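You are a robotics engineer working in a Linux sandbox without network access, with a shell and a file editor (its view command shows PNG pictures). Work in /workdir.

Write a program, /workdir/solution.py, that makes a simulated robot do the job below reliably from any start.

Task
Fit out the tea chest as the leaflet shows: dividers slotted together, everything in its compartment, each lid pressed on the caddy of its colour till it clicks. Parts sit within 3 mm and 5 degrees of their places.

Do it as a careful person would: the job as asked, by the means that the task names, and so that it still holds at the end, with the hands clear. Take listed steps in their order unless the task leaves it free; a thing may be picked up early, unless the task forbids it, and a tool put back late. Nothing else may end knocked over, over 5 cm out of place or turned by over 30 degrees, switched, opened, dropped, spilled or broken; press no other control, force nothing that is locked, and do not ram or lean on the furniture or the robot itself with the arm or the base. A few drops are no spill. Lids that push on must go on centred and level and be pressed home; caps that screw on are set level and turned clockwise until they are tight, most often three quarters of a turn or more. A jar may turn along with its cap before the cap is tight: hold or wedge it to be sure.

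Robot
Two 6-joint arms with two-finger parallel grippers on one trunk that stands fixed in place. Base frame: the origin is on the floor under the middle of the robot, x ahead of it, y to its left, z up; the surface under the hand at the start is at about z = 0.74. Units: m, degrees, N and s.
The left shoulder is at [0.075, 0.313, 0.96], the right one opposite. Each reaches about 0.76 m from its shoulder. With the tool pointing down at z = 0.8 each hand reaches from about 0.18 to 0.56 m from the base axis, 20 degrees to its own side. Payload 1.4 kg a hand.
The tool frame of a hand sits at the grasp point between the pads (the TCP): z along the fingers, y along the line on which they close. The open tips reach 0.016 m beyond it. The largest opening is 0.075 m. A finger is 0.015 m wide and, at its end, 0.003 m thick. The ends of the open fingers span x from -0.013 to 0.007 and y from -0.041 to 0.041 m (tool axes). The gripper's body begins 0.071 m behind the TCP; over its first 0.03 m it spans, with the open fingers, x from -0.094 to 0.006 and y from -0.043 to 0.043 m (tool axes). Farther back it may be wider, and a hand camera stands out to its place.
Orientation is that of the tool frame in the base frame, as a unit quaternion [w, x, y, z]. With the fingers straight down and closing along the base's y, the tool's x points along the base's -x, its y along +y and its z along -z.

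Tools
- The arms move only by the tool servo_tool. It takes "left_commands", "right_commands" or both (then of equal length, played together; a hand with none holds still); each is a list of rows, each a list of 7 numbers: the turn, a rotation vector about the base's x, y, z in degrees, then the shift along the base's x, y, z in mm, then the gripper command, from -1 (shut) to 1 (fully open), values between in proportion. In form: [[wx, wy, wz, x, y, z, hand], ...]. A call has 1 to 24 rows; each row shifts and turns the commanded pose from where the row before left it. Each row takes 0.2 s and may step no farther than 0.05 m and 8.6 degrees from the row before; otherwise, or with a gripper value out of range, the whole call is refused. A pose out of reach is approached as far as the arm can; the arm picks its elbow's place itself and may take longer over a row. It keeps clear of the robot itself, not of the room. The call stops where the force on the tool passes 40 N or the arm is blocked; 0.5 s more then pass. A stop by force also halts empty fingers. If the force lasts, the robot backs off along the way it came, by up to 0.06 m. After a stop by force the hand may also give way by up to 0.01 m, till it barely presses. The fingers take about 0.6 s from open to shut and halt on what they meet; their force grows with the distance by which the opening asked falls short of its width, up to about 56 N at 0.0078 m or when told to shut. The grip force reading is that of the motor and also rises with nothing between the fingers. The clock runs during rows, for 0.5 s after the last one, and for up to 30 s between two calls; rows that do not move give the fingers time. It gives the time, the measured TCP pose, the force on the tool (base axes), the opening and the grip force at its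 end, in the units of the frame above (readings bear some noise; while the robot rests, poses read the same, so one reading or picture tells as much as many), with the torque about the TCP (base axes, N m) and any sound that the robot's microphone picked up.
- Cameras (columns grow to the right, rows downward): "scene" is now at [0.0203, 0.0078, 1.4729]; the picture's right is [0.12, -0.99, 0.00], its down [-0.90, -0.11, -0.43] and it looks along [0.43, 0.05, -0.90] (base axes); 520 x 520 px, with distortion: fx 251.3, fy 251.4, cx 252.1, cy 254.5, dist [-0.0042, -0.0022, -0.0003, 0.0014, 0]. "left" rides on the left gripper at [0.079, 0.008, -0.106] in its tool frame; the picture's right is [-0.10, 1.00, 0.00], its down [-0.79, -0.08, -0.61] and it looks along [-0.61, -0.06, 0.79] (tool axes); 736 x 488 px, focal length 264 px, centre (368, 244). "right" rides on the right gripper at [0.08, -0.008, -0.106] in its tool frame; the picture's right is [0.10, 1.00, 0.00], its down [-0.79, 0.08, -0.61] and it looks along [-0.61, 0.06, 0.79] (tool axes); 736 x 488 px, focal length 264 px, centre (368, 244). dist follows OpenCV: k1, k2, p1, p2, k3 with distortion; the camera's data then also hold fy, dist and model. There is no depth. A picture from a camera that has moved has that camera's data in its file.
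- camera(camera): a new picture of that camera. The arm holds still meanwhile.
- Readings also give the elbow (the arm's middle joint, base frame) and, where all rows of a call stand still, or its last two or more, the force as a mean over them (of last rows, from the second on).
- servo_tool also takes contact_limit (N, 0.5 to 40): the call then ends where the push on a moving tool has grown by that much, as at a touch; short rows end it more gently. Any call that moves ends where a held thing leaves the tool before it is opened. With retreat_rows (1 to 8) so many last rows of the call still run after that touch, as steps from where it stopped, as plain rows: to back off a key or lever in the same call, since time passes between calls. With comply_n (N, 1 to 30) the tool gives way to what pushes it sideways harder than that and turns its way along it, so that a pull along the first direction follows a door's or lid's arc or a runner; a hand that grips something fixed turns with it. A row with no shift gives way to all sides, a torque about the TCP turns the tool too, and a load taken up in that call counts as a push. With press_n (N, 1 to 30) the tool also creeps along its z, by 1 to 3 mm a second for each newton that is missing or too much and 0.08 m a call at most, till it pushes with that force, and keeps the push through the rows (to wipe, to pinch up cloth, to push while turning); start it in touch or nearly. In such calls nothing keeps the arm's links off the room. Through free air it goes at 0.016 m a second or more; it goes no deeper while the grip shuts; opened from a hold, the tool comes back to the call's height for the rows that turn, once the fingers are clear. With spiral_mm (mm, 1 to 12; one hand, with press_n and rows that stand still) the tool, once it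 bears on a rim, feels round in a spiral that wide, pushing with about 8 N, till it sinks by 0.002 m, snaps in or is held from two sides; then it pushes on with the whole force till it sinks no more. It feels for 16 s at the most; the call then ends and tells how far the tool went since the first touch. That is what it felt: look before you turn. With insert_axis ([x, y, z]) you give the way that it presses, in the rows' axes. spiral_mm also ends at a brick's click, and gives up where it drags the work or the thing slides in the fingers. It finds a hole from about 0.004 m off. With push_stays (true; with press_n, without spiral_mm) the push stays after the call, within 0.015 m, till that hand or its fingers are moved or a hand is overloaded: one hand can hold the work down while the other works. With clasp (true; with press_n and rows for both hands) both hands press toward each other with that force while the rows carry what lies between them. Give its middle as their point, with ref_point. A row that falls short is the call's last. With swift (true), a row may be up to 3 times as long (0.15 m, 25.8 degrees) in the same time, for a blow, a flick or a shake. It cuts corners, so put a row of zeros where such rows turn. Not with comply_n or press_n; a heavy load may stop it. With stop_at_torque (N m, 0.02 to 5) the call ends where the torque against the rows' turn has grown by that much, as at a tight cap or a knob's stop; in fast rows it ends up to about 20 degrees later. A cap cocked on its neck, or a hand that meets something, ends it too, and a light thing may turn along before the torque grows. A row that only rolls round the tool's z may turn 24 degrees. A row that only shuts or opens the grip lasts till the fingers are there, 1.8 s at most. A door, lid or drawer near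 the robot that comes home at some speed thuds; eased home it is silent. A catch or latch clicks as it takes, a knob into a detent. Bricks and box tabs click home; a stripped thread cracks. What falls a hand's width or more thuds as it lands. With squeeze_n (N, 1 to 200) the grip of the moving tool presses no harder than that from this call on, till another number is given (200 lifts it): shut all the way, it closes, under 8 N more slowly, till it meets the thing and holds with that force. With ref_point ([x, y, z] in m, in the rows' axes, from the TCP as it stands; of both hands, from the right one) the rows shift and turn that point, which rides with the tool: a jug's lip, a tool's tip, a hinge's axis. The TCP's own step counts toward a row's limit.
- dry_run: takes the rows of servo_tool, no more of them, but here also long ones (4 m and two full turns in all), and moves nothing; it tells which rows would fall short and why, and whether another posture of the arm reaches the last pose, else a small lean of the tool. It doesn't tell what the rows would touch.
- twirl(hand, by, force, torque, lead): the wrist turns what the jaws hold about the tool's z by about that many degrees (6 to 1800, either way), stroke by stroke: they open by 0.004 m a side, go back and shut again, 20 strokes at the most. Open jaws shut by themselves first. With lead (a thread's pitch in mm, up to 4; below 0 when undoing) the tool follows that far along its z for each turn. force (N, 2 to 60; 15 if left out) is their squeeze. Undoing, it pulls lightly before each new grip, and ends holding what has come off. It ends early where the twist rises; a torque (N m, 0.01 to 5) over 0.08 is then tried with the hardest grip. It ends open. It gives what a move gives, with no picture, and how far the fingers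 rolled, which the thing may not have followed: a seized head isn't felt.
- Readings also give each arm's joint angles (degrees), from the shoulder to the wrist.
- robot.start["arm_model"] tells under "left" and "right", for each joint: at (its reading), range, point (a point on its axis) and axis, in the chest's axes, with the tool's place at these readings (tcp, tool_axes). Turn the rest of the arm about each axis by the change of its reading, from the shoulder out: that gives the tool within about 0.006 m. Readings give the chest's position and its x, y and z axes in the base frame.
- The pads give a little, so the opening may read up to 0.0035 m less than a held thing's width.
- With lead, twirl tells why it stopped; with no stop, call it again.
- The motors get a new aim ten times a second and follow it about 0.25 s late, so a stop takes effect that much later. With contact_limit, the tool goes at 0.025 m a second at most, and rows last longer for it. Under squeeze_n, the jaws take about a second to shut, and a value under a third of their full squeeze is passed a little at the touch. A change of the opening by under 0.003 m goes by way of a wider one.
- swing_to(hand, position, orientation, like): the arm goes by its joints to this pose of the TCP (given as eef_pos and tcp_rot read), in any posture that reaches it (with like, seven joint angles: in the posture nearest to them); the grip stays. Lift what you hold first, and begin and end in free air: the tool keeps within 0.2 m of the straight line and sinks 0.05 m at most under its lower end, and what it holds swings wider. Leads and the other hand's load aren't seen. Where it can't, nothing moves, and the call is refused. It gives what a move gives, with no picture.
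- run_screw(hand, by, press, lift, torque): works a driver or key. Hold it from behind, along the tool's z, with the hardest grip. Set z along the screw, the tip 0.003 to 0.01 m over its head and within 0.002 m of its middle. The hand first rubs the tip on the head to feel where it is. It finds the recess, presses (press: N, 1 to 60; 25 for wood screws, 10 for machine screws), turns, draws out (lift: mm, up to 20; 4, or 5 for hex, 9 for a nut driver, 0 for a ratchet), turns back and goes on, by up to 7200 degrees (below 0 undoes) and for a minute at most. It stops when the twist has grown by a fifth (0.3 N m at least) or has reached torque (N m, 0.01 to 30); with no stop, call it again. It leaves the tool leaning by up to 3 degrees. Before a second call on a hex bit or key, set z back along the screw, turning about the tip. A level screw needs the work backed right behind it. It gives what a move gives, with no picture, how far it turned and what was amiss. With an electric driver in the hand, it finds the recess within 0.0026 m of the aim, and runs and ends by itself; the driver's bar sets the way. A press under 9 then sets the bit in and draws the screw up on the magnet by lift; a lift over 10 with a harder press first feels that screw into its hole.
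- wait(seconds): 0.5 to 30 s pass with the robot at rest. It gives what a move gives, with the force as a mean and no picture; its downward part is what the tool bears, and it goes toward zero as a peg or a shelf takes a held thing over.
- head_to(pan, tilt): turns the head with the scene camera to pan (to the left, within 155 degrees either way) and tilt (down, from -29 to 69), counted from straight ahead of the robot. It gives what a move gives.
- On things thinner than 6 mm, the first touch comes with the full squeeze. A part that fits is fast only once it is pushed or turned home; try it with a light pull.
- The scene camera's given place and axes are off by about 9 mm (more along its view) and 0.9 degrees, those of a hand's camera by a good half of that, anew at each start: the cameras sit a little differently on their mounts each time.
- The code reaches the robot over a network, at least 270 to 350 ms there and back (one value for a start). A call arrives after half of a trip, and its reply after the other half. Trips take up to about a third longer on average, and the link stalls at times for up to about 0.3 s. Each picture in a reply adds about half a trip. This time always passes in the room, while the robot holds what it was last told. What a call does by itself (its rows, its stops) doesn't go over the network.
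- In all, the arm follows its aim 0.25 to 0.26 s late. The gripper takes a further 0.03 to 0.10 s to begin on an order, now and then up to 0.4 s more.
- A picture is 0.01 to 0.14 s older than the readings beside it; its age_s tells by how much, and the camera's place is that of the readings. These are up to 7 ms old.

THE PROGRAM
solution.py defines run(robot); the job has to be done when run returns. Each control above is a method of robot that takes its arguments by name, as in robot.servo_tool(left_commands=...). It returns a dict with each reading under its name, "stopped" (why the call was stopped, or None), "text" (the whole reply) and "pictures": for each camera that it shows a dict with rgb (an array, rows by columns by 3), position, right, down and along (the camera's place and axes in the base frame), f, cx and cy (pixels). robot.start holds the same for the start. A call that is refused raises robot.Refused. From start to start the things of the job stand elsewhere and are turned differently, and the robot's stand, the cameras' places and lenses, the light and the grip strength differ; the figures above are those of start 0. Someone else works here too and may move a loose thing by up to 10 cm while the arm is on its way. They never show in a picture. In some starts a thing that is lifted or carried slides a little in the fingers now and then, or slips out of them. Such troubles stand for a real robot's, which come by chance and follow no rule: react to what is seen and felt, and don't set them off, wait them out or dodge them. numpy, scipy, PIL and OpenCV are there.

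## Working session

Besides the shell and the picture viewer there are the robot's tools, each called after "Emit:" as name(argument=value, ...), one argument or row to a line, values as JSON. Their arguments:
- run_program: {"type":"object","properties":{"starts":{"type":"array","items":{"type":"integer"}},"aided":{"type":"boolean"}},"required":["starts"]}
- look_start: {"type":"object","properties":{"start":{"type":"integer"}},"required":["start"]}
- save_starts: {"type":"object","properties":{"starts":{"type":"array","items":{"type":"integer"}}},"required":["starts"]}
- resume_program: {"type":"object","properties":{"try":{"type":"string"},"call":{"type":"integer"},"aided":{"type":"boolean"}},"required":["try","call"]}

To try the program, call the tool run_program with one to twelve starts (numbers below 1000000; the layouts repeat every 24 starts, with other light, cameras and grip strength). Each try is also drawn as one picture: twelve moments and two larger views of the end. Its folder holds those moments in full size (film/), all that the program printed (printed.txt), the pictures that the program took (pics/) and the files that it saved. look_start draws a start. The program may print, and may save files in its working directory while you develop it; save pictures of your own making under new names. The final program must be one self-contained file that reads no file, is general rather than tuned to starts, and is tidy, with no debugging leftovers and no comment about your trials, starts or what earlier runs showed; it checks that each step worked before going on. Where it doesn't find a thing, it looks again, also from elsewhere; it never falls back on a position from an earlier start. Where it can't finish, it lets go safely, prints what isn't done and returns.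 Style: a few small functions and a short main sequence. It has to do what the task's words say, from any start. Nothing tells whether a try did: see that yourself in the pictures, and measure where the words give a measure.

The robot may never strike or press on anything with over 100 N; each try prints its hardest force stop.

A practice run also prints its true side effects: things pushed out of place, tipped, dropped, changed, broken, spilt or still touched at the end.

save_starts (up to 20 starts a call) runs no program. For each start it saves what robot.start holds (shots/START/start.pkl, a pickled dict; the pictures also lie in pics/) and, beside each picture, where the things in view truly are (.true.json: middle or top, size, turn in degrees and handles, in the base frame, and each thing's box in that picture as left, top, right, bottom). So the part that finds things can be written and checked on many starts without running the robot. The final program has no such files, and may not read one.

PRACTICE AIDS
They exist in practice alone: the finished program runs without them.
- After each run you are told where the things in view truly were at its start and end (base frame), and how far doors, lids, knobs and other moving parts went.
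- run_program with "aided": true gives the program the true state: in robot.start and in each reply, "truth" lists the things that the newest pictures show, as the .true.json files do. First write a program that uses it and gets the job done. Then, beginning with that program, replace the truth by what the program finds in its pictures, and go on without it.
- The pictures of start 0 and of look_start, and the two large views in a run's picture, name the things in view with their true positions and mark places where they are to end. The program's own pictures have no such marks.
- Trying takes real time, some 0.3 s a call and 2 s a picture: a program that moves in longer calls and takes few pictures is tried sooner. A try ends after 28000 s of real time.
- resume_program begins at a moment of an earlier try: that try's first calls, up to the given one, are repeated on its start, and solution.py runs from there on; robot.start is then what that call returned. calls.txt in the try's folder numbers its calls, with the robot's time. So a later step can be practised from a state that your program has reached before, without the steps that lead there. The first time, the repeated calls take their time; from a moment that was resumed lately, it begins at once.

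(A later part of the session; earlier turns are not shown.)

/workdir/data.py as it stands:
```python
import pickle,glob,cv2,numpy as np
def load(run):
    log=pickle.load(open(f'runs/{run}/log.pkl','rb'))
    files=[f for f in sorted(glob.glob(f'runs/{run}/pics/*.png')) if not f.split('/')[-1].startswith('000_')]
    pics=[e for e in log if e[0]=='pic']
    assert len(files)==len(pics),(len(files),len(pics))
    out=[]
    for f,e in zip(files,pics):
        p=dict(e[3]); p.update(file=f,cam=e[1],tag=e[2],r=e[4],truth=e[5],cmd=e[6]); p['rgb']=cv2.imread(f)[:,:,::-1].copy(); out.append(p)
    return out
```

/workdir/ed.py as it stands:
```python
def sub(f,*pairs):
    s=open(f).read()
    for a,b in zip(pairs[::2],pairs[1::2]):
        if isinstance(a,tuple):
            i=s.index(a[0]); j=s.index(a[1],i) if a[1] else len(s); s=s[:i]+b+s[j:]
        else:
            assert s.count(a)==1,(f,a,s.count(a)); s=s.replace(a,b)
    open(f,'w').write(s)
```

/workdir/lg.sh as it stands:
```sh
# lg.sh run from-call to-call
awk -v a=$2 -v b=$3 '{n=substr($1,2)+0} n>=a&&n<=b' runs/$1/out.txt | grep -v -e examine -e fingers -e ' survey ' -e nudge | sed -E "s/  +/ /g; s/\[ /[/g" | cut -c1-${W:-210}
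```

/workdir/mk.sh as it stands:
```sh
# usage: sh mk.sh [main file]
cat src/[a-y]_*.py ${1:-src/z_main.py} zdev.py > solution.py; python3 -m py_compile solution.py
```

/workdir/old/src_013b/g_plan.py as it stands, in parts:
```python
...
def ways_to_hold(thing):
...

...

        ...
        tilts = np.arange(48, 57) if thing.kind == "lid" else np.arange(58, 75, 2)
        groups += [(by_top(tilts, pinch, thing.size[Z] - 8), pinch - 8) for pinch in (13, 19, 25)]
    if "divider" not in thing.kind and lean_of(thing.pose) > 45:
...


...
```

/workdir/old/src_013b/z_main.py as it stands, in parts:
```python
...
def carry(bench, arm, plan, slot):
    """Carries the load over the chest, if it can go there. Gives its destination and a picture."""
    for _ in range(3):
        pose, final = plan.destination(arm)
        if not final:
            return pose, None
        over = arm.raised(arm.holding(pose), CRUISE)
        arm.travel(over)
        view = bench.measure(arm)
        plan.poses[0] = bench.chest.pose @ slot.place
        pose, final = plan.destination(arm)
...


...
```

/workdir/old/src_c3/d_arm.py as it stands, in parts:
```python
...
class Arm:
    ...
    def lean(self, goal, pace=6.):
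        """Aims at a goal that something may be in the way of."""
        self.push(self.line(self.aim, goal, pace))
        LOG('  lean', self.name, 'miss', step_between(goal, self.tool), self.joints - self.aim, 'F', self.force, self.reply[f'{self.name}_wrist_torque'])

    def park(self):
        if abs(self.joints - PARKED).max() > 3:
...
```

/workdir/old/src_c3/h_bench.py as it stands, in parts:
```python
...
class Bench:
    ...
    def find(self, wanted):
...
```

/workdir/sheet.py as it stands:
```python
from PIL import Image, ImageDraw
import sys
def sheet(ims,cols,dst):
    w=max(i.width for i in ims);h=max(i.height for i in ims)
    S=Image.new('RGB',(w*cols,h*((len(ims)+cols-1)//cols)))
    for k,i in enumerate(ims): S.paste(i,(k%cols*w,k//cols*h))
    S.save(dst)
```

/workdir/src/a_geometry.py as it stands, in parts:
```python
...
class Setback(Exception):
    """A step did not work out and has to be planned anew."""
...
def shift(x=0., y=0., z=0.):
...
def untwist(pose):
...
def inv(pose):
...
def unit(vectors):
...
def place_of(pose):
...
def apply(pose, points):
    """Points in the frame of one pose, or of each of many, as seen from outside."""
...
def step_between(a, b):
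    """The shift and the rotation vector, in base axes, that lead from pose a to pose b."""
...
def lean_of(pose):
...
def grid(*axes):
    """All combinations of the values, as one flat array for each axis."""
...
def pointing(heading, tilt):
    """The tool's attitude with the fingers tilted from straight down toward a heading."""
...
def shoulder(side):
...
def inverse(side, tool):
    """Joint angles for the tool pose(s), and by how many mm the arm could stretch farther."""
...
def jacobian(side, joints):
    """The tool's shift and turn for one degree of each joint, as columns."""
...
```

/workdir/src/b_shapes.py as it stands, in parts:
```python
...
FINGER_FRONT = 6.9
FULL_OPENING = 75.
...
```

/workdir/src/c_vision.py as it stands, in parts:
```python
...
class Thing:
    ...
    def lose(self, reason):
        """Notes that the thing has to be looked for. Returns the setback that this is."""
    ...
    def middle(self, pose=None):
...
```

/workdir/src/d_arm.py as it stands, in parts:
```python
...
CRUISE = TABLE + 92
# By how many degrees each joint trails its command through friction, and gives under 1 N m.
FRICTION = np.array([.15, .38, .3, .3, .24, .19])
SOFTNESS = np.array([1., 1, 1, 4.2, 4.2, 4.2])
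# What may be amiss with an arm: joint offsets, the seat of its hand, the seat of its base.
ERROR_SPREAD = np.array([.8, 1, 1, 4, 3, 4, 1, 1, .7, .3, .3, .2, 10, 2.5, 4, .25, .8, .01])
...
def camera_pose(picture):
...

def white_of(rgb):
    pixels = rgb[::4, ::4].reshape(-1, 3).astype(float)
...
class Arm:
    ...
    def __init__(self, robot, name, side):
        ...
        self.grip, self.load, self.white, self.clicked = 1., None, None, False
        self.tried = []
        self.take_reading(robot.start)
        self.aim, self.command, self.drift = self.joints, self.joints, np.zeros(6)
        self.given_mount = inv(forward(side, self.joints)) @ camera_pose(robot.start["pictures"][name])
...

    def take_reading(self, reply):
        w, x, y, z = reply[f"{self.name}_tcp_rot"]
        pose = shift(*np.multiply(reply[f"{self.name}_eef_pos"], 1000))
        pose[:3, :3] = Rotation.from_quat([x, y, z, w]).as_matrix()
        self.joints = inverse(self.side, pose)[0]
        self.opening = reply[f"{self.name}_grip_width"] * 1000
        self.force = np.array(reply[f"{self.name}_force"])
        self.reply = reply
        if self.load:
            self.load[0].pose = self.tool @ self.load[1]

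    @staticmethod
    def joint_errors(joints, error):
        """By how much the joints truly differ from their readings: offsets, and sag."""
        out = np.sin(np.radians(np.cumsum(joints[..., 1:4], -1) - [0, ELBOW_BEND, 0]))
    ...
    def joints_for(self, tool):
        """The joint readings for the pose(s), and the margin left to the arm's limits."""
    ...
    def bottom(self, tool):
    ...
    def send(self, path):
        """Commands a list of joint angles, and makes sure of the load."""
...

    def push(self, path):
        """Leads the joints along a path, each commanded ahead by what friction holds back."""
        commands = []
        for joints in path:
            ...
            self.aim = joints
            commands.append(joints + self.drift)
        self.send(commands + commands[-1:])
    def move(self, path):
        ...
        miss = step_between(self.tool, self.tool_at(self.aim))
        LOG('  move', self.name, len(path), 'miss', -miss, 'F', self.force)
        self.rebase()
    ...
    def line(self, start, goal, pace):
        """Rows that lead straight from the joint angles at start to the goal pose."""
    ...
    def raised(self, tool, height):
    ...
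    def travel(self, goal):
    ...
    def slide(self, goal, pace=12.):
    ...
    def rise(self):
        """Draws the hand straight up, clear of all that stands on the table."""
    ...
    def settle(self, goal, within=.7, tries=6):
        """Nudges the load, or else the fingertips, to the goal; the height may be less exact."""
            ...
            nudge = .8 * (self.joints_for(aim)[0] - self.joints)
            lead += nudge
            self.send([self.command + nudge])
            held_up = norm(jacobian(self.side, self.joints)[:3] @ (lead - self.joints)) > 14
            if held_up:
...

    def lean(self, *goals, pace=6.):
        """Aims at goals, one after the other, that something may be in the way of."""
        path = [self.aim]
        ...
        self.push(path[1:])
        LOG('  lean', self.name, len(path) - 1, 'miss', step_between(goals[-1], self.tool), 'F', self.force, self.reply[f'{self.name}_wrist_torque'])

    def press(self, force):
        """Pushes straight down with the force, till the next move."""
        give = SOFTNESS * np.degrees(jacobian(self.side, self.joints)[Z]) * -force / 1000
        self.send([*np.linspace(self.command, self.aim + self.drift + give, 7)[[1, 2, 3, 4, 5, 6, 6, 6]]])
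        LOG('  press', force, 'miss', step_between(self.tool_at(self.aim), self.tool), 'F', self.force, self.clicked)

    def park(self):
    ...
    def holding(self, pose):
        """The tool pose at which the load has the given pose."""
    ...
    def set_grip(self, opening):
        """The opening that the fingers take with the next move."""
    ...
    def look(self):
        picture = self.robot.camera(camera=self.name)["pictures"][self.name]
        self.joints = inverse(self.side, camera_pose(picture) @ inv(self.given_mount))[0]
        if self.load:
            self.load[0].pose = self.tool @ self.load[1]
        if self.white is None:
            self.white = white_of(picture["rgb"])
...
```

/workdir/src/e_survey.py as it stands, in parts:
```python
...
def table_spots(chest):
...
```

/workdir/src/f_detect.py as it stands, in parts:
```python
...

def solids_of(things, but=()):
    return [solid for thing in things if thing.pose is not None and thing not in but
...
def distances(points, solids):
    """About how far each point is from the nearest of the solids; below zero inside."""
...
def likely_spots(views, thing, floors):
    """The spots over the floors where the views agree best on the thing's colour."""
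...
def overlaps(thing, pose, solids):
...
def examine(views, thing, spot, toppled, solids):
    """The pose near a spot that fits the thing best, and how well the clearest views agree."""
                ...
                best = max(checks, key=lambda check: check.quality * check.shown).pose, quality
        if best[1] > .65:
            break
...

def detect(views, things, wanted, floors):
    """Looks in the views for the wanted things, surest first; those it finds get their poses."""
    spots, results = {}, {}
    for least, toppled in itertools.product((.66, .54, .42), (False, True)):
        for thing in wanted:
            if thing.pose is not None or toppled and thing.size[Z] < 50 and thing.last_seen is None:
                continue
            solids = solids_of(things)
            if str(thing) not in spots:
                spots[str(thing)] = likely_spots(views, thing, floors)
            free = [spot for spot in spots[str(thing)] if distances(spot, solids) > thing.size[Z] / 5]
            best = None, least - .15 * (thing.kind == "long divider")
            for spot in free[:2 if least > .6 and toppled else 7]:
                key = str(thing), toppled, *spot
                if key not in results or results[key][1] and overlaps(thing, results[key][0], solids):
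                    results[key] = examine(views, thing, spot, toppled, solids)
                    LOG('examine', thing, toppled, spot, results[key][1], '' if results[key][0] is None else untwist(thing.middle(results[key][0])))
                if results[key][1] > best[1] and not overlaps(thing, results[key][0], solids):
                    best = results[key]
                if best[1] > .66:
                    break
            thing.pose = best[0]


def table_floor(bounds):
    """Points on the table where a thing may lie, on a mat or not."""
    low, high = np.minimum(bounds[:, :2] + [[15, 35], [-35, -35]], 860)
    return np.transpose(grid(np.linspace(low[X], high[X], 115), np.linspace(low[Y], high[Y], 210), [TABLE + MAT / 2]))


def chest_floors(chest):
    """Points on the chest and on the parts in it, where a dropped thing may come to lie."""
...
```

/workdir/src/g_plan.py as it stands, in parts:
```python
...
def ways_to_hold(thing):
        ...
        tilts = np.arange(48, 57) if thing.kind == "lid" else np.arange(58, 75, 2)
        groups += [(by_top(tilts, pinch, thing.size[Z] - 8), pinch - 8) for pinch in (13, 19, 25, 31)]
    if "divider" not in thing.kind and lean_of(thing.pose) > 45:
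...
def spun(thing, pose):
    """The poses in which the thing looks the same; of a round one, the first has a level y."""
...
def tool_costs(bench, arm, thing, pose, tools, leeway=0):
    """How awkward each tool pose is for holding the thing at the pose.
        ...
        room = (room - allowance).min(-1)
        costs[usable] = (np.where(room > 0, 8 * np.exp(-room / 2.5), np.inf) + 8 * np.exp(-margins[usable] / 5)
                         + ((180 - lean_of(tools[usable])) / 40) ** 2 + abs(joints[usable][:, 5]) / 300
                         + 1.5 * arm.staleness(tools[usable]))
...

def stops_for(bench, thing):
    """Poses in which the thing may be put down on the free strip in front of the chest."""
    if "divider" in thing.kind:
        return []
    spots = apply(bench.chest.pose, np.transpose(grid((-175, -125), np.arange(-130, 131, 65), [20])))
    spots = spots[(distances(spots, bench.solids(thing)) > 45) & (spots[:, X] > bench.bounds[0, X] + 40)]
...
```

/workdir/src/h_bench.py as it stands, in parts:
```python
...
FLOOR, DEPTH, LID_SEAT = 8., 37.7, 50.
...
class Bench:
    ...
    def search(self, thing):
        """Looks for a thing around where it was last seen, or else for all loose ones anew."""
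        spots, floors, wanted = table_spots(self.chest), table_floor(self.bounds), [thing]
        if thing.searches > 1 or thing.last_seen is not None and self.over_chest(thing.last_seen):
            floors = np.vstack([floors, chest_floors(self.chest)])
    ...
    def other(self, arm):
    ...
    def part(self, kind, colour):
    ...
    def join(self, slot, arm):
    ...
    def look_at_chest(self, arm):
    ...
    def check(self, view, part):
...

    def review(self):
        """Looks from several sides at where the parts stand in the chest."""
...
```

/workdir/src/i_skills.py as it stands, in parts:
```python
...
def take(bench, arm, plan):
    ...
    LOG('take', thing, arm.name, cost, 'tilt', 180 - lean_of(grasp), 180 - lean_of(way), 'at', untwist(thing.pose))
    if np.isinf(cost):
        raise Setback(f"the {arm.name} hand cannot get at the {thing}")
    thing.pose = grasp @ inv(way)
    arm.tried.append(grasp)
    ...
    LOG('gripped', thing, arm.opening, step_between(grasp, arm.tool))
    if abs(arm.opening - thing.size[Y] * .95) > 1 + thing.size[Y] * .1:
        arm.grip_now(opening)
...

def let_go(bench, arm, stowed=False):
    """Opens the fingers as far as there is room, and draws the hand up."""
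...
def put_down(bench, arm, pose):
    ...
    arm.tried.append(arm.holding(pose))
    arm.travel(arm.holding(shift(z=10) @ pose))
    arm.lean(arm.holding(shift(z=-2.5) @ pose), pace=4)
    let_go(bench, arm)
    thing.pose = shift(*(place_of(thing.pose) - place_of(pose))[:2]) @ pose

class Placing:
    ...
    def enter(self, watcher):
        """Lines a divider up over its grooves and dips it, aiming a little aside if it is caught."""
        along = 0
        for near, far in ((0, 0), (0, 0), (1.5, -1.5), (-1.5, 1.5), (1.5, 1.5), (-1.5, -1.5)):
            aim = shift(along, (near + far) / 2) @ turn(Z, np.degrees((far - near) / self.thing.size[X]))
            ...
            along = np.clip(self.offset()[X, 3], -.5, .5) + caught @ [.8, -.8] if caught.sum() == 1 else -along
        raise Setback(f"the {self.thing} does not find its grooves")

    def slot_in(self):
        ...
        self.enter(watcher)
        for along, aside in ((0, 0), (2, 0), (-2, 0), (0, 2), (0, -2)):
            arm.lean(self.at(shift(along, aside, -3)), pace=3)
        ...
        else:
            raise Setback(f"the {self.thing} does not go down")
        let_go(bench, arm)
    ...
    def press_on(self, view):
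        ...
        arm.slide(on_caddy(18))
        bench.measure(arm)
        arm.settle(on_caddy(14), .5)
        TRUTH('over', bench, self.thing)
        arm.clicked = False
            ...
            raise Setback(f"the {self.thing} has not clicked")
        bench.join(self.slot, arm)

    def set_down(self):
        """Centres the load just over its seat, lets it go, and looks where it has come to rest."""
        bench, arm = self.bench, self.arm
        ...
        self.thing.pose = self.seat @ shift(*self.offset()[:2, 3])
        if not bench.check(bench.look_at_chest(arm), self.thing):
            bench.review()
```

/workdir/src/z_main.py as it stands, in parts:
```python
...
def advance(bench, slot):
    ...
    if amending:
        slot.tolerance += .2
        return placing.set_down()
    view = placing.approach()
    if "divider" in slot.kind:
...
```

```bash
cd /workdir && grep -n -E "examine (yellow caddy|amber jar)|search|SETBACK" runs/014_start50/out.txt | cut -c1-190 | head -50; cat t7all.sh; cat t7.py
```

```text
82:[56 p25 t124] examine yellow caddy False [ 327.86 -585.66  780.  ] 0.61 [ 335.59 -568.54  775.77   20.63   -7.05   41.96]
83:[56 p25 t124] examine yellow caddy False [704.37 331.31 780.  ] 0.34 [706.65 334.68 762.3    0.22  -0.44  28.36]
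84:[56 p25 t124] examine yellow caddy False [498.55 358.44 780.  ] 0.70 [502.06 356.4  774.76  12.58 -13.91  -9.66]
106:[56 p25 t124] examine amber jar False [684.29 320.46 778.8 ] 0.80 [701.65 333.51 765.58  -0.1    0.35   4.53]
110:[56 p25 t124] examine amber jar False [ 428.27 -102.76  778.8 ] 0 
111:[56 p25 t124] examine amber jar False [ 428.27 -135.32  778.8 ] 0 
112:[56 p25 t124] examine amber jar False [ 347.94 -563.96  778.8 ] 0.30 [ 330.88 -581.05  763.36   -0.09    0.52   46.49]
113:[56 p25 t124] examine amber jar False [548.75 -70.21 778.8 ] 0 
114:[56 p25 t124] examine amber jar False [ 513.61 -471.72  778.8 ] 0 
115:[56 p25 t124] examine amber jar False [433.29 157.68 778.8 ] 0 
116:[56 p25 t124] examine amber jar False [533.69 -43.08 778.8 ] 0 
119:[56 p25 t124] examine amber jar True [ 428.27 -102.76  778.8 ] 0 
120:[56 p25 t124] examine amber jar True [ 428.27 -135.32  778.8 ] 0 
126:[56 p25 t124] examine amber jar True [ 347.94 -563.96  778.8 ] 0 
127:[56 p25 t124] examine amber jar True [548.75 -70.21 778.8 ] 0 
128:[56 p25 t124] examine amber jar True [ 513.61 -471.72  778.8 ] 0 
129:[56 p25 t124] examine amber jar True [433.29 157.68 778.8 ] 0 
130:[56 p25 t124] examine amber jar True [533.69 -43.08 778.8 ] 0 
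204:[95 p42 t208] SETBACK the wood long divider does not go down
755:[418 p143 t777] examine yellow caddy False [518.97 -88.84 821.86] 0 
756:[418 p143 t777] examine yellow caddy False [ 514.3  -108.88  840.89] 0 
757:[418 p143 t777] examine yellow caddy False [523.65 -48.5  780.  ] 0 
758:[418 p143 t777] examine yellow caddy False [507.89 -29.03 821.7 ] 0 
759:[418 p143 t777] examine yellow caddy False [ 473.45 -184.15  780.  ] 0 
760:[418 p143 t777] examine yellow caddy False [ 509.51 -119.01  821.91] 0 
761:[418 p143 t777] examine yellow caddy False [ 505.86 -194.09  822.08] 0 
762:[418 p143 t777] examine yellow caddy True [518.97 -88.84 821.86] 0 
763:[418 p143 t777] examine yellow caddy True [ 514.3  -108.88  840.89] 0 
764:[418 p143 t777] examine yellow caddy True [523.65 -48.5  780.  ] 0 
765:[418 p143 t777] examine yellow caddy True [507.89 -29.03 821.7 ] 0 
766:[418 p143 t777] examine yellow caddy True [ 473.45 -184.15  780.  ] 0 
767:[418 p143 t777] examine yellow caddy True [ 509.51 -119.01  821.91] 0 
768:[418 p143 t777] examine yellow caddy True [ 505.86 -194.09  822.08] 0 
769:[418 p143 t777] search yellow caddy None
770:[418 p143 t777] SETBACK the yellow caddy is not to be seen
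797:[444 p155 t840] examine yellow caddy False [ 327.86 -585.66  780.  ] 0.62 [ 333.87 -566.79  777.61   21.09    2.72  -10.26]
798:[444 p155 t840] examine yellow caddy False [704.37 331.31 780.  ] 0.41 [712.81 342.63 754.57   0.32  -0.06  -6.49]
799:[444 p155 t840] examine yellow caddy False [ 509.21 -103.97  840.88] 0 
800:[444 p155 t840] examine yellow caddy False [513.97 -88.93 821.85] 0 
801:[444 p155 t840] examine yellow caddy False [528.67 -53.93 780.  ] 0 
802:[444 p155 t840] examine yellow caddy False [498.16 -44.2  821.72] 0 
803:[444 p155 t840] examine yellow caddy False [ 538.71 -482.57  780.  ] 0 
825:[444 p155 t840] examine amber jar False [463.41 -70.21 778.8 ] 0 
826:[444 p155 t840] examine amber jar False [ 463.41 -108.19  778.8 ] 0 
827:[444 p155 t840] examine amber jar False [458.35 -54.92 820.49] 0.27 [467.6  -83.25 816.87 -11.29  -4.33  -3.32]
828:[444 p155 t840] examine amber jar False [684.29 320.46 778.8 ] 0.75 [702.11 334.79 767.58   0.03   0.37   9.48]
831:[444 p155 t840] examine amber jar False [482.9  -29.48 820.47] 0.24 [467.54 -35.22 817.39  -0.24   0.    -2.1 ]
832:[444 p155 t840] examine amber jar False [453.05 -39.97 839.45] 0.25 [467.13 -47.8  834.3    0.17  -0.09 -17.45]
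833:[444 p155 t840] examine amber jar False [472.6  -14.62 839.42] 0 
834:[444 p155 t840] examine amber jar False [ 446.77 -245.16  820.91] 0 
R=$(ls /tmp/sv_*.pkl | sed 's/.*sv_//; s/.pkl//' | grep -e "${1:-.}")
echo $R | tr ' ' '\n' | xargs -P2 -I{} sh -c 'V=1 timeout 200 python3 t7.py {} > /tmp/t7_{}.txt 2>&1'
for r in $R; do tail -1 /tmp/t7_$r.txt | cut -c1-400; done
from dev import *
for run in sys.argv[1:]:
    VERB[0]=int(os.environ.get("V",0)); chest,views,T,bounds=pickle.load(open(f'/tmp/sv_{run}.pkl','rb')); P=[Thing(k,c) for k,c,_ in LEAFLET]; t=time.process_time()
    detect(views,P+[chest],P,table_floor(bounds)); out=[]
    for p in P:
        if p.pose is None: out.append(f'**{p} missing'); continue
        C=[(place_of(p.middle())-place_of(t.middle())+[0,0,8*(p.kind=='lid')],t.tilt) for t in T if str(t)==str(p)]
        if C:
            d,tl=min(C,key=lambda d:norm(d[0]))
            if norm(d)>9 or abs(lean_of(p.pose)-tl)>4: out.append('%s %s %d/%d'%(p,np.round(d).astype(int),lean_of(p.pose),tl))
    print(run,'%.0fs'%(time.process_time()-t),out,flush=True)
    pickle.dump((chest.pose,bounds,[(p.kind,p.colour,p.pose) for p in P]),open(f'v/det_{run}.pkl','wb'))
```

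```bash
cd /workdir && cat mock.py dev.py
```

```text
from dev import *
class Mock:
    """ideal arms; blank pictures"""
    class Refused(Exception): pass
    def __init__(s,start,last=None):
        s.start=start; s.r={k:v for k,v in (last or start).items() if k!='pictures'}; s.r['stopped']=None; s.r['text']=''; s.calls=s.pics=s.rows=0; s.width=lambda name:4
        s.mount={n:inv(s.pose(n,start))@camera_pose(start['pictures'][n]) for n in('left','right')}
    def pose(s,n,r=None):
        r=r or s.r; w,x,y,z=r[n+'_tcp_rot']; p=shift(*np.multiply(r[n+'_eef_pos'],1000)); p[:3,:3]=Rotation.from_quat([x,y,z,w]).as_matrix(); return p
    def servo_tool(s,**kw):
        s.calls+=1
        for n in('left','right'):
            rows=kw.get(n+'_commands')
            if rows is None: continue
            assert 1<=len(rows)<=24; p=s.pose(n); s.rows+=len(rows)
            for r in rows:
                r=np.array(r); assert norm(r[:3])<=8.6 and norm(r[3:6])<=50 and abs(r[6])<=1,r
                p=stepped(p,np.r_[r[3:6],r[:3]])
            x,y,z,w=Rotation.from_matrix(p[:3,:3]).as_quat(); s.r=dict(s.r); s.r[n+'_tcp_rot']=[w,x,y,z]; s.r[n+'_eef_pos']=list(place_of(p)/1000); s.r[n+'_grip_width']=((r[6]+1)*37.5 or s.width(n))/1000
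        return s.r
    def camera(s,camera):
        s.pics+=1; p=dict(s.start['pictures'][camera])
        if camera!='scene': T=s.pose(camera)@s.mount[camera]; p.update(position=place_of(T)/1000,right=T[:3,0],down=T[:3,1],along=T[:3,2])
        return dict(s.r,pictures={camera:p})
class FakeFit:
    def __init__(s,view,edges_of,start,pivot,spread,solids=()):
        Outline(view,edges_of,start,solids); s.pose=start; s.offset=np.zeros(6); s.spread=np.full(6,.1); s.shown=s.support=s.tint=s.quality=1.
class Switch:
    def __init__(s,run): s.r=Replay(run); s.start=s.r.start; s.Refused=s.r.Refused
    def __getattr__(s,name):
        def call(**kw):
            import dev
            try: return getattr(s.r,name)(**kw)
            except End: s.r=Mock(s.start,s.r.last); dev.Fit=FakeFit; dev.FRICTION[:]=0; print('== mock'); return getattr(s.r,name)(**kw)
        return call
if __name__=='__main__':
    import dev; exec(open(sys.argv[1]).read(),dev.__dict__); dev.run(Switch(sys.argv[2]))
FakeFit.found=lambda s:True
import re,glob,pickle,sys,time,json,os
def LOG(*a): print(*["%.2f"%x if isinstance(x,float) else x for x in a]) if VERB[0] else 0
VERB=[1]
def SHOW(*a): pass
def TRUTH(*a): pass
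def MODE(s): return s
exec(''.join(open(f).read() for f in sorted(glob.glob('/workdir/src/[a-y]_*.py'))))
from data import load
from sheet import sheet, Image
np.set_printoptions(precision=2,suppress=True,linewidth=170)
NOM={'left':twist([79,8,-106,-28.46,-31.35,91.75]),'right':twist([80,-8,-106,-30.63,-27.68,81.06])}
def campose(p):
    T=shift(*np.array(p['position'])*1000); T[:3,:3]=Rotation.from_matrix(np.c_[p['right'],p['down'],p['along']]).as_matrix(); return T
def whiteof(rgb):
    a=rgb[::4,::4].reshape(-1,3).astype(float); l=a.sum(1); return np.median(a[l>np.percentile(l,80)],0)
def draw(view,fits,box=None,sc=1,text=''):
    im=np.clip(255*np.clip(view.rgb/view.white*.8,0,1)**.75,0,255).astype('u1'); im[view.covered>0]=im[view.covered>0]*.8+[0,0,50]
    if box is None: box=(0,0,im.shape[1],im.shape[0])
    if isinstance(box,int):
        c=np.median(fits[0].debug[0]+view.centre,0).astype(int); c=np.clip(c,box,[im.shape[1]-box,im.shape[0]-box]); box=(c[0]-box,c[1]-box,c[0]+box,c[1]+box)
    im=cv2.resize(im[box[1]:box[3],box[0]:box[2]],None,fx=sc,fy=sc,interpolation=cv2.INTER_CUBIC)
    for f in fits:
        if not hasattr(f,'debug'): continue
        px,n,fo,w,sh,miss=f.debug; px=px+view.centre
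        for u,ww,s,m in zip(px,w,sh,miss):
            if s: cv2.circle(im,tuple(np.round(((u+.5-box[:2])*sc-.5)*8).astype(int).tolist()),8 if sc>1 else 5,(0,255,0) if ww>0 and abs(m)<.8 else (255,0,255),-1,cv2.LINE_AA,3)
    cv2.putText(im,text,(3,12),0,.4,(0,255,255))
    return Image.fromarray(im)
def readlog(run):
    out=[]; f=open(f'/workdir/runs/{run}/log.pkl','rb')
    try:
        while True: out.append(pickle.load(f))
    except Exception: pass
    files=[x for x in sorted(glob.glob(f'/workdir/runs/{run}/pics/*.png'),key=lambda x:int(x.split('/')[-1].split('_')[0])) if not x.split('/')[-1].startswith('000_')]
    k=0
    for e in out:
        if e[0]=='camera' and k<len(files): e[2]['file']=files[k]; k+=1
    return out
class End(BaseException): pass
class Replay:
    """gives the recorded replies in order"""
    class Refused(Exception): pass
    def __init__(s,run,stop=None): s.log=readlog(run); s.start=s.log[0][2]; s.i=0; s.stop=stop or len(s.log)-1; s.truth={}
    def __getattr__(s,name):
        def call(**kw):
            if s.i>=s.stop: raise End()
            if name!=s.log[s.i+1][0]:
                if name=='camera':
                    while s.log[s.i+1][0]!='camera': s.i+=1
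                else: return s.last
            s.i+=1; n,k,r=s.log[s.i]
            if n=='camera':
                c=k['camera']; r=dict(r); r['pictures']={c:dict(r['pictures'][c],rgb=cv2.imread(r['file'])[:,:,::-1].copy())}
            else: s.last=r
            return r
        return call
def truths(run):
    T={}
    for n,k,r in readlog(run):
        for t in r.get('truth') or []: T[t['name'],tuple(np.round(t['centre'],2))]=t
    return list(T.values())
def thing_of(t):
    n=t['name']; w=n.split()
    th=Thing('lid',w[0]) if 'lid' in n else Thing('caddy',w[0]) if 'caddy' in n else Thing('jar','amber' if 'honey' in n else 'white') if 'jar' in n else Thing('carton','pink') if 'carton' in n else Thing(n,'wood') if 'divider' in n else None
    if th: th.pose=shift(*np.multiply(t['centre'],1000))@turn(Z,t['yaw'])@shift(z=-th.size[2]/2); th.tilt=t['tilt']
    return th
def surveyed(run):
    Arm.move=lambda s,p:s.rebase()
    r=Replay(run); arms=[Arm(r,'left',1),Arm(r,'right',-1)]
    for a in arms: a.park()
    chest=find_chest(r); views=calibrate(arms,chest)
    m=re.search(r'p(\d+) t\d+\] bounds',open(f'/workdir/runs/{run}/out.txt').read()) if os.path.exists(f'/workdir/runs/{run}/out.txt') else None
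    while len(views)<(int(m[1])-1 if m else 24):
        try: 
            nxt=[e for e in r.log[r.i+1:] if e[0]=='camera' and e[1]['camera']!='scene'][0]
        except IndexError: break
        a=arms[nxt[1]['camera']=='right']; views.append(a.look())
    return r,arms,chest,views
```

```bash
cd /workdir && mkdir -p old/src_014 && cp src/* old/src_014/ && cat > e1.py <<'EOF'
from ed import sub
sub('src/d_arm.py',
'''FRICTION = np.array([.15, .38, .3, .3, .24, .19])
SOFTNESS = np.array([1., 1, 1, 4.2, 4.2, 4.2])
''','''FRICTION = np.array([.24, .38, .3, .3, .24, .19])
SOFTNESS = np.array([1., 1, 1, 4.2, 4.2, 4.2])
# By how many degrees the base joint trails its motor, whose angle is what is read.
PLAY = .09
''',
'''def white_of(rgb):''','''def tool_reading(reply, name):
    w, x, y, z = reply[f"{name}_tcp_rot"]
    pose = shift(*np.multiply(reply[f"{name}_eef_pos"], 1000))
    pose[:3, :3] = Rotation.from_quat([x, y, z, w]).as_matrix()
    return pose


def white_of(rgb):''',
'''        self.tried = []
        self.take_reading(robot.start)
''','''        self.joints, self.tried = inverse(side, tool_reading(robot.start, name))[0], []
        self.take_reading(robot.start)
''',
('''    def take_reading(self, reply):''','''    @staticmethod
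    def joint_errors'''),
'''    def take_reading(self, reply):
        self.opening = reply[f"{self.name}_grip_width"] * 1000
        self.reply = reply
        self.follow(tool_reading(reply, self.name))

    def follow(self, reading):
        """Takes the joint angles, and the place of the load, from a tool pose as it is read."""
        joints = inverse(self.side, reading)[0]
        self.lag = np.clip(joints[0] - self.joints[0], -PLAY, PLAY)
        self.joints = joints - [self.lag, 0, 0, 0, 0, 0]
        if self.load:
            self.load[0].pose = self.tool @ self.load[1]

''',
"'miss', -miss, 'F', self.force)","'miss', -miss, 'F', self.reply[f'{self.name}_force'])",
"'F', self.force, self.reply[f'{self.name}_wrist_torque'])","'F', self.reply[f'{self.name}_force'], self.reply[f'{self.name}_wrist_torque'])",
"'F', self.force, self.clicked)","'F', self.reply[f'{self.name}_force'], self.clicked)",
'''            lead += nudge
''','''            lead += nudge
            nudge[0] += .8 * (np.clip(5 * nudge[0], -PLAY, PLAY) - self.lag)
''',
'''        self.joints = inverse(self.side, camera_pose(picture) @ inv(self.given_mount))[0]
        if self.load:
            self.load[0].pose = self.tool @ self.load[1]
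''','''        self.follow(camera_pose(picture) @ inv(self.given_mount))
''')

sub('src/f_detect.py',
('def detect(','def table_floor'),
'''def detect(views, things, wanted, floors):
    """Looks in the views for the wanted things, surest first; those it finds get their poses."""
    spots, results = {}, {}

    def best_find(thing, least, toppled):
        solids = solids_of(things)
        if str(thing) not in spots:
            spots[str(thing)] = likely_spots(views, thing, floors)
        free = [spot for spot in spots[str(thing)] if distances(spot, solids) > thing.size[Z] / 5]
        best = None, least - .15 * (thing.kind == "long divider")
        for spot in free[:2 if least == SURE and toppled else 7]:
            key = str(thing), toppled, *spot
            if key not in results or results[key][1] and overlaps(thing, results[key][0], solids):
                results[key] = examine(views, thing, spot, toppled, solids)
                LOG('examine', thing, toppled, spot, results[key][1], '' if results[key][0] is None else untwist(thing.middle(results[key][0])))
            if results[key][1] > best[1] and not overlaps(thing, results[key][0], solids):
                best = results[key]
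            if best[1] > SURE:
                break
        return best

    for least, toppled in itertools.product((SURE, .54, .42), (False, True)):
        for _ in wanted:
            finds = [(thing, *best_find(thing, least, toppled)) for thing in wanted if thing.pose is None
                     and (not toppled or thing.size[Z] > 50 or thing.last_seen is not None)]
            finds = [find for find in finds if find[1] is not None]
            if finds:
                thing, thing.pose, _ = max(finds, key=lambda find: find[2])


''',
'''def solids_of(things''','''SURE = .66


def solids_of(things''',
'if best[1] > .65:','if best[1] > SURE:')

sub('src/g_plan.py',
'for pinch in (13, 19, 25, 31)]','for pinch in (13, 19, 25)]',
'''        costs[usable] = (np.where(room > 0, 8 * np.exp(-room / 2.5), np.inf) + 8 * np.exp(-margins[usable] / 5)
''','''        margins = np.minimum(margins[usable], arm.joints_for(shift(z=45) @ tools[usable])[1]).clip(-2)
        costs[usable] = (np.where(room > 0, 8 * np.exp(-room / 2.5), np.inf) + 8 * np.exp(-margins / 5)
''',
'''    """Poses in which the thing may be put down on the free strip in front of the chest."""
    if "divider" in thing.kind:
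        return []
''','''    """Poses in which the thing may be put down: on the strip in front of the chest, or in its rack."""
    if "divider" in thing.kind:
        return [] if thing.taken_at is None else [thing.taken_at]
''')

sub('src/h_bench.py',
'''        spots, floors, wanted = table_spots(self.chest), table_floor(self.bounds), [thing]
''','''        spots, floors = table_spots(self.chest), table_floor(self.bounds)
        wanted = [part for part in self.parts if part.pose is None]
''',
'''    def review(self):''','''    def measure_standing(self, arm):
        """Takes from a picture how the load sits in the fingers while it stands in the chest."""
        thing = arm.load[0]
        self.check(self.look_at_chest(arm), thing)
        arm.load = thing, inv(arm.tool) @ thing.pose

    def review(self):''')

sub('src/i_skills.py',
'if abs(arm.opening - thing.size[Y] * .95) > 1 + thing.size[Y] * .1:','if not thing.size[Y] * .93 - 1.8 < arm.opening < thing.size[Y] + 2.5:',
('''    arm.travel(arm.holding(shift(z=10) @ pose))''','''    let_go(bench, arm)
    thing.pose = shift(*(place'''),
'''    for _ in range(3):
        arm.travel(arm.holding(shift(z=25) @ pose))
        arm.settle(arm.holding(shift(z=23) @ pose), .6 if "divider" in thing.kind else 3)
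        arm.lean(arm.holding(shift(z=-2.5) @ pose), pace=5)
        if thing.bottom(thing.pose) < thing.bottom(pose) + 6:
            break
''',
('''        along = 0
        for near, far''','''        raise Setback(f"the {self.thing} does not find'''),
'''        outward = unit(apply(inv(self.seat), shoulder(self.arm.side))[:2] * -1)
        aim = first = outward * [-.8, 0]
        for _ in range(8):
            self.arm.slide(self.at(shift(*aim, DEPTH + 8)), 8)
            self.bench.measure(self.arm, watcher)
            LOG('hover', untwist(self.offset()), self.heights() - DEPTH)
            self.arm.settle(self.at(shift(*aim, DEPTH + 6)), .5, 9)
            LOG('aimed', untwist(inv(shift(*aim)) @ self.offset()), aim[0], aim[1], aim[1])
            self.arm.lean(self.at(shift(*aim, DEPTH - 14)), pace=7)
            self.bench.measure(self.arm, watcher)
            LOG('entered', untwist(self.offset()), self.heights() - DEPTH)
            if self.heights().max() < DEPTH - 6:
                return
            aim = np.clip(aim - .3 * self.offset()[:2, 3].clip(-2, 2), first - 1.2, first + 1.2)
''',
('''        for along, aside in ((0, 0), (2, 0)''','''            raise Setback(f"the {self.thing} does not go down")'''),
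'''        for _ in range(3):
            arm.lean(self.over(-3), pace=3)
            bench.measure(arm, watcher)
            LOG('down', untwist(self.offset()), self.heights())
            if not 3 < self.heights().max() < DEPTH - 6:
                break
        if self.heights().max() > 6:
''',
'''        bench.join(self.slot, arm)
''','''        bench.join(self.slot, arm)
        arm.press(2)
        bench.measure_standing(arm)
''',
'''            bench.measure(arm)
            arm.settle(self.over(3), .5)
''','''            bench.look_at_chest(arm)
            arm.settle(self.over(3), .5)
''')
sub('src/z_main.py',
'''        slot.tolerance += .2
''','''        slot.tolerance += .2
        bench.measure_standing(arm)
''')
EOF
python3 e1.py && sh mk.sh && (timeout 560 sh t7all.sh)
```

```text
008_start25 38s []
008_start29 61s ['blue lid [-3  4 10] 0/0']
008_start32 51s ['green lid [ 0 -5  9] 0/0', 'yellow lid [-2 -2  5] 13/0']
008_start39 43s []
008_start41 62s []
008_start43 23s []
009_start0 53s []
009_start2 43s ['wood short divider [ 50 -44   0] 0/0']
009_start5 38s []
009_start6 81s []
012_start0 26s []
012_start1 47s ['green lid [ 1 -1 14] 12/14']
012_start13 49s ['amber jar [-81  45   8] 0/0']
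012_start2 34s []
examine wood long divider
012_start5 45s []
012_start6 57s []
012_start8 49s ['blue lid [-3 -4  4] 5/13', 'white jar [1 2 7] 10/0']
```

```bash
cd /workdir && grep -h "short divider" /tmp/t7_009_start2.txt | cut -c1-170; echo; grep -h "green lid" /tmp/t7_012_start1.txt | cut -c1-170; echo;  grep -h "blue lid" /tmp/t7_008_start29.txt | cut -c1-170; ls -la /tmp/t7_*; tail -3 /tmp/t7_012_start4.txt; wc -l /tmp/t7_*
```

```text
examine wood short divider False [419.11  98.16 766.8 ] 0.70 [400.8  143.86 766.32  -0.2   -0.09   0.11]
examine wood short divider False [419.11  98.16 766.8 ] 0.70 [ 450.81   97.64  767.04    0.01    0.19 -179.98]
examine wood short divider False [379.03  98.16 766.8 ] 0.57 [396.24  98.37 766.98   0.05  -0.01  -0.16]
examine wood short divider False [348.97  98.16 766.8 ] 0.55 [398.28 102.82 767.01  -0.03  -0.03 179.9 ]
examine wood short divider False [419.11 189.43 766.8 ] 0.68 [399.95 190.37 766.78  -0.18  -0.01  -0.01]
examine wood short divider False [379.03  98.16 766.8 ] 0.57 [396.24  98.37 766.98   0.05  -0.01  -0.16]
examine wood short divider False [364.   291.43 766.8 ] 0.71 [400.77 290.09 766.52   0.    -0.13  -0.13]
009_start2 43s ['wood short divider [ 50 -44   0] 0/0']

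examine green lid False [ 415.23 -517.47  753.6 ] 0.81 [ 417.58 -519.97  760.     -8.56    8.84    4.78]
012_start1 47s ['green lid [ 1 -1 14] 12/14']

examine blue lid False [326.63  -0.81 753.6 ] 0.86 [318.38  -6.78 749.58   0.09   0.09 -18.2 ]
008_start29 61s ['blue lid [-3  4 10] 0/0']
-rw-r--r-- 1 agent agent 4307 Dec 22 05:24 /tmp/t7_008_start25.txt
-rw-r--r-- 1 agent agent 5850 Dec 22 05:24 /tmp/t7_008_start29.txt
-rw-r--r-- 1 agent agent 4758 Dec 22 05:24 /tmp/t7_008_start32.txt
-rw-r--r-- 1 agent agent 3683 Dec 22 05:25 /tmp/t7_008_start39.txt
-rw-r--r-- 1 agent agent 4997 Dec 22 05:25 /tmp/t7_008_start41.txt
-rw-r--r-- 1 agent agent 2389 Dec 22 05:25 /tmp/t7_008_start43.txt
-rw-r--r-- 1 agent agent 4819 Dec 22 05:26 /tmp/t7_009_start0.txt
-rw-r--r-- 1 agent agent 3904 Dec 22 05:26 /tmp/t7_009_start2.txt
-rw-r--r-- 1 agent agent 3980 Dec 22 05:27 /tmp/t7_009_start5.txt
-rw-r--r-- 1 agent agent 8018 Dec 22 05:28 /tmp/t7_009_start6.txt
-rw-r--r-- 1 agent agent 2243 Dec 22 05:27 /tmp/t7_012_start0.txt
-rw-r--r-- 1 agent agent 4081 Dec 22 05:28 /tmp/t7_012_start1.txt
-rw-r--r-- 1 agent agent 3686 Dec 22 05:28 /tmp/t7_012_start13.txt
-rw-r--r-- 1 agent agent 2848 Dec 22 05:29 /tmp/t7_012_start2.txt
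-rw-r--r-- 1 agent agent 8198 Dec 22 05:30 /tmp/t7_012_start22.txt
-rw-r--r-- 1 agent agent 4341 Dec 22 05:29 /tmp/t7_012_start5.txt
-rw-r--r-- 1 agent agent 4112 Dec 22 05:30 /tmp/t7_012_start6.txt
-rw-r--r-- 1 agent agent 3835 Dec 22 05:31 /tmp/t7_012_start8.txt
   54 /tmp/t7_008_start25.txt
   77 /tmp/t7_008_start29.txt
   64 /tmp/t7_008_start32.txt
   43 /tmp/t7_008_start39.txt
   56 /tmp/t7_008_start41.txt
   24 /tmp/t7_008_start43.txt
   58 /tmp/t7_009_start0.txt
   44 /tmp/t7_009_start2.txt
   54 /tmp/t7_009_start5.txt
   91 /tmp/t7_009_start6.txt
   23 /tmp/t7_012_start0.txt
   46 /tmp/t7_012_start1.txt
   38 /tmp/t7_012_start13.txt
   31 /tmp/t7_012_start2.txt
   89 /tmp/t7_012_start22.txt
   57 /tmp/t7_012_start5.txt
   49 /tmp/t7_012_start6.txt
   47 /tmp/t7_012_start8.txt
  945 totaltail: cannot open '/tmp/t7_012_start4.txt' for reading: No such file or directory
```

```bash
cd /workdir && cat > e2.py <<'EOF'
from ed import sub
sub('src/f_detect.py',
('''    for least, toppled in itertools.product((SURE''','''def table_floor'''),
'''    groups = [list(group) for _, group in itertools.groupby(wanted, lambda thing: max(thing.size[X], 50))]
    for least, toppled, group in itertools.product((SURE, .54, .42), (False, True), groups):
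        for _ in group:
            finds = [(thing, *best_find(thing, least, toppled)) for thing in group if thing.pose is None
                     and (not toppled or thing.size[Z] > 50 or thing.last_seen is not None)]
            finds = [find for find in finds if find[1] is not None]
            if finds:
                thing, thing.pose, _ = max(finds, key=lambda find: find[2])


''',
'''    """Looks in the views for the wanted things, surest first; those it finds get their poses."""''',
'''    """Looks in the views for the wanted things, large and sure ones first, and sets their poses."""''')
EOF
python3 e2.py && sh mk.sh && (nohup sh t7all.sh > /tmp/t7all.out 2>&1 &) ; W=200 sh lg.sh 014_start52 0 100000 | grep -n -E "lid|SETBACK" | grep -v -E "TRUTH|load|standing" | head -60
```

```text
403:[323 p107 t583] SETBACK the blue caddy has slipped out
480:[395 p125 t718] PLAN green lid at y = 112 mm right 71.40
482:[397 p126 t722] sight green lid [-4.13 0.95 1.27 -0.29 0.51 -1.28] q 0.89 0.88 shown 1.00 [0.53 0.35 0.43 0.61 0.3 2.23]
483:[397 p126 t722] take green lid right 59.63 tilt 54.42 55.00 at [772.5 -397.27 737.79 -0.34 0.69 6.75]
485:[399 p127 t725] sight green lid [0.5 1.83 0.47 0.38 -0.09 -0.16] q 0.97 0.24 shown 0.92 [0.58 0.33 0.34 0.23 0.21 3.8 ]
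487:[402 p127 t730] gripped green lid 0.30 [1.01 -0.88 -0.36 0.16 -0.23 -0.18]
488:[403 p127 t732] SETBACK the green lid was missed
497:[416 p132 t762] search green lid [869.65 -409.02 738.93 -0. -0.2 1.96]
498:[416 p132 t762] PLAN green lid at y = 112 mm left inf
499:[416 p132 t762] SETBACK the green lid is out of reach
504:[423 p135 t781] search green lid [869.81 -410.82 735.97 -0.09 0.14 0.31]
505:[423 p135 t781] PLAN green lid at y = 112 mm left inf
506:[423 p135 t781] SETBACK the green lid is out of reach
512:[432 p139 t799] search green lid [868.71 -412.73 735.28 -0.15 0.1 -6.51]
513:[432 p139 t799] PLAN green lid at y = 112 mm left inf
514:[432 p139 t799] SETBACK the green lid is out of reach
521:[443 p144 t823] search green lid [867.94 -413.48 735.15 -0.13 0.01 5.15]
522:[443 p144 t823] PLAN green lid at y = 112 mm left inf
523:[443 p144 t823] SETBACK the green lid is out of reach
529:[452 p148 t842] search green lid [869.88 -414.16 736.83 -0.12 0.04 2.67]
530:[452 p148 t842] PLAN green lid at y = 112 mm left inf
531:[452 p148 t842] SETBACK the green lid is out of reach
538:[465 p153 t875] search green lid [870.39 -410.43 737.91 0.01 0.03 -3.93]
539:[465 p153 t875] PLAN green lid at y = 112 mm left inf
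540:[465 p153 t875] SETBACK the green lid is out of reach
545:[472 p156 t892] search green lid [870.13 -411.46 738.24 -0.42 -0.77 -11.61]
546:[472 p156 t892] PLAN green lid at y = 112 mm left inf
547:[472 p156 t892] SETBACK the green lid is out of reach
552:[479 p159 t912] search green lid [868.86 -412.4 734.37 -0.1 -0.01 1.3 ]
553:[479 p159 t912] PLAN green lid at y = 112 mm left inf
554:[479 p159 t912] SETBACK the green lid is out of reach
559:[487 p162 t933] search green lid [869.45 -411.33 735.99 -0.08 0.03 -0.76]
560:[487 p162 t933] PLAN green lid at y = 112 mm left inf
561:[487 p162 t933] SETBACK the green lid is out of reach
562:[487 p162 t933] FAILED green lid at y = 112 mm 9 False
573:[487 p162 t933] PLAN yellow lid at y = 56 mm right 4.74
575:[489 p163 t938] sight yellow lid [4.65 3.41 -1.62 -0.94 3.34 -3.68] q 0.69 0.63 shown 1.00 [0.51 0.5 0.81 0.64 0.6 2.9 ]
576:[489 p163 t938] take yellow lid right 4.25 tilt 21.62 25.00 at [322.25 -169.36 732.94 -1.33 3.18 -8.96]
578:[491 p164 t941] sight yellow lid [-1.67 -2.58 6.7 0.9 -2.79 -0.46] q 0.99 0.61 shown 1.00 [0.4 0.33 0.4 0.29 0.25 3.58]
580:[498 p164 t950] gripped yellow lid 47.90 [3.14 1.66 -0.26 0.3 -0.28 -0.41]
611:[517 p168 t977] PLAN red lid at y = 0 mm right 3.85
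613:[519 p169 t982] sight red lid [1.05 -2.74 -4.03 -1.12 2.56 -2.52] q 0.95 0.99 shown 1.00 [0.44 0.34 0.58 0.35 0.31 1.89]
614:[519 p169 t982] take red lid right 3.90 tilt 19.49 20.00 at [355.79 -74.51 739.32 -0.17 0.49 11.77]
616:[521 p170 t985] sight red lid [0.55 -0.85 0.16 -0.08 0. -0.23] q 0.95 0.97 shown 1.00 [0.41 0.33 0.41 0.3 0.27 3.77]
618:[524 p170 t990] gripped red lid 46.80 [-0.19 1.22 -0.66 0.36 0.16 0.11]
691:[585 p182 t1069] PLAN blue lid at y = -56 mm right 3.76
693:[587 p183 t1076] sight blue lid [-0.2 5.69 2.52 0.08 0.26 1.19] q 0.91 1.00 shown 1.00 [0.4 0.35 0.6 0.36 0.34 2.18]
694:[587 p183 t1076] take blue lid right 3.73 tilt 14.87 15.00 at [457.97 -604.49 739.1 0.06 0.12 -4.69]
696:[589 p184 t1079] sight blue lid [0.85 0.3 0.34 -0.21 -0.26 0.27] q 0.85 1.00 shown 1.00 [0.4 0.33 0.44 0.34 0.33 3.74]
698:[593 p184 t1084] gripped blue lid 47.60 [-0.81 -1.86 -0.76 -0.33 0.12 0.04]
727:[614 p188 t1113] PLAN purple lid at y = -112 mm right 3.50
729:[616 p189 t1119] sight purple lid [-1.93 1.43 1.21 -0.16 1.41 -0.08] q 0.80 0.94 shown 1.00 [0.38 0.39 0.75 0.95 1. 2.96]
730:[616 p189 t1119] take purple lid right 3.51 tilt 7.95 15.00 at [505.23 -526.76 743.41 10.18 1.24 -1.34]
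732:[618 p190 t1122] sight purple lid [0.29 1.39 0.89 2.09 -0.82 0.63] q 0.88 0.91 shown 1.00 [0.41 0.33 0.51 0.83 0.55 3.76]
734:[621 p190 t1126] gripped purple lid 47.40 [0.73 1.02 -1.75 0.35 -0.08 -0.16]
776:[653 p196 t1178] SETBACK the pink carton has slipped out
821:[697 p207 t1252] SETBACK the amber jar has slipped out
1129:[926 p261 t1658] search green lid [870.02 -412.58 739.29 -0.1 0. 0.3 ]
1130:[926 p261 t1658] PLAN green lid at y = 112 mm left inf
1131:[926 p261 t1658] SETBACK the green lid is out of reach
```

View /workdir/runs/015_start52/pics/000_scene.png

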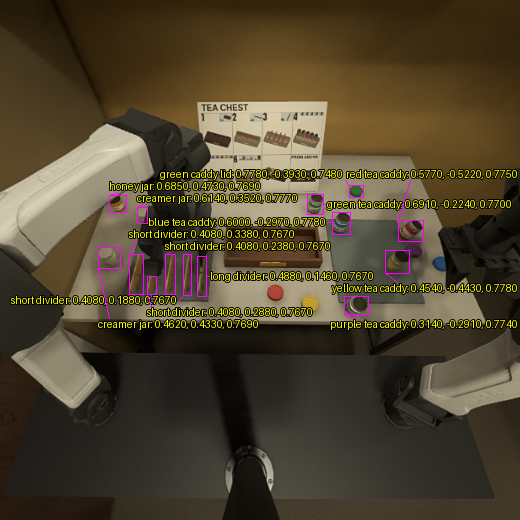

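```bash
cd /workdir && cat > e3.py <<'EOF'
from ed import sub
sub('src/d_arm.py',
'''    def push(self, path):
        """Leads the joints along a path, each commanded ahead by what friction holds back."""
''','''    def give(self, force):
        """How far the commands lie beyond the joints when the tool bears down with the force."""
        return SOFTNESS * np.degrees(jacobian(self.side, self.joints)[Z]) * -force / 1000

    def push(self, path, force=0):
        """Leads the joints along a path, each commanded ahead by what friction holds back."""
''',
'commands.append(joints + self.drift)','commands.append(joints + self.drift + self.give(force))',
'def lean(self, *goals, pace=6.):','def lean(self, goal, pace, force=0):',
('''        """Aims at goals, one after''','''    def press'''),
'''        """Aims at a goal that something may be in the way of."""
        self.push(self.line(self.aim, goal, pace), force)
        LOG('  lean', self.name, 'miss', step_between(goal, self.tool), 'F', self.reply[f'{self.name}_force'], self.reply[f'{self.name}_wrist_torque'])

''',
('''        give = SOFTNESS * np.degrees(jacobian(self.side, self.joints)[Z]) * -force / 1000
        self.send''','''        LOG('  press'''),
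'''        self.send([*np.linspace(self.command, self.aim + self.drift + self.give(force), 7)[[1, 2, 3, 4, 5, 6, 6, 6]]])
''')
sub('src/g_plan.py',
'''def stops_for(''','''def stroke_for(bench, arm, thing):
    """The tool poses that begin and end a stroke of the fingertips over a thing's top."""
    tilt, short = grid(np.arange(39, 58, 2), (0, 5, 10, 14, 17))
    ways = shift(-short, 0, thing.size[Z]) @ pointing(0, tilt) @ shift(-FINGER_FRONT, 0, -16)
    strokes = np.array([spun(thing, thing.pose) @ shift(x=x) @ ways[:, None] for x in (0, -45)])
    costs = tool_costs(bench, arm, thing, thing.pose, strokes).sum(0) + short[:, None] / 2
    if np.isinf(costs.min()):
        raise thing.lose("is out of reach")
    return strokes.reshape(2, -1, 4, 4)[:, costs.argmin()]


def stops_for(''')
sub('src/i_skills.py',
'''def let_go(''','''def drag(bench, arm, lid):
    """Draws a lid that lies too far off for a sure grip nearer, with the fingertips on its top."""
    arm.set_grip(FULL_OPENING)
    arm.travel(arm.raised(stroke_for(bench, arm, lid)[0], CRUISE))
    bench.sight(arm, lid, 8, 4)
    arm.slide(shift(z=12) @ stroke_for(bench, arm, lid)[0])
    bench.sight(arm, lid, 3, 2)
    start, end = stroke_for(bench, arm, lid)
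    LOG('drag', 180 - lean_of(start), arm.joints_for(start)[1], place_of(inv(lid.pose) @ start), untwist(lid.pose))
    arm.set_grip(4)
    arm.slide(shift(z=8) @ start)
    arm.lean(shift(z=-2) @ start, 3)
    arm.press(2)
    arm.lean(end, 4, force=2)
    lid.pose = end @ inv(start) @ lid.pose
    arm.rise()


def let_go(''',
'pace=5)','5)','pace=7)','7)','pace=3)','3)','pace=4)','4)','pace=2)','2)')
sub('src/z_main.py',
'''    if np.isinf(cost):
        raise plan.thing.lose("is out of reach")
''','''    if np.isinf(cost) and slot.kind == "lid" and lean_of(plan.thing.pose) < 20:
        arm = bench.arms[int(plan.thing.pose[Y, 3] < 0)]
        bench.other(arm).park()
        drag(bench, arm, plan.thing)
        raise Setback(f"the {plan.thing} had to be drawn nearer")
    if np.isinf(cost):
        raise plan.thing.lose("is out of reach")
''')
EOF
python3 e3.py && sh mk.sh && cat /tmp/t7all.out; sleep 200; cat /tmp/t7all.out; timeout 300 python3 mock2.py 4
```

```text
4 [514. -67.] wolo:l29(51@-60)>29(27) wosh:r39(13)>39(53) wosh:l34(23)>34(28) wosh:l24(35)>24(37) wosh:l14(47)>14(36) grca:r39(21)>39(53),l24(46)>24(43) yeca:r24(62)>24(29) reca:r24(29)>24(47) blca:r19(29)>19(43) puca:r19(28)>19(45) grcl:r54(1)>54(35),l24(44)>24(41) pica:l29(67)>29(29) amja:l29(32)>29(67),r14(58)>14(46) whja:l4(36)>4(45),r19(57)>19(51) whja:l24(35)>24(51) amja:l49(28)>49(52),l19(44)>19(48) calls 238 pics 127 rows 1763 cpu 75
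```

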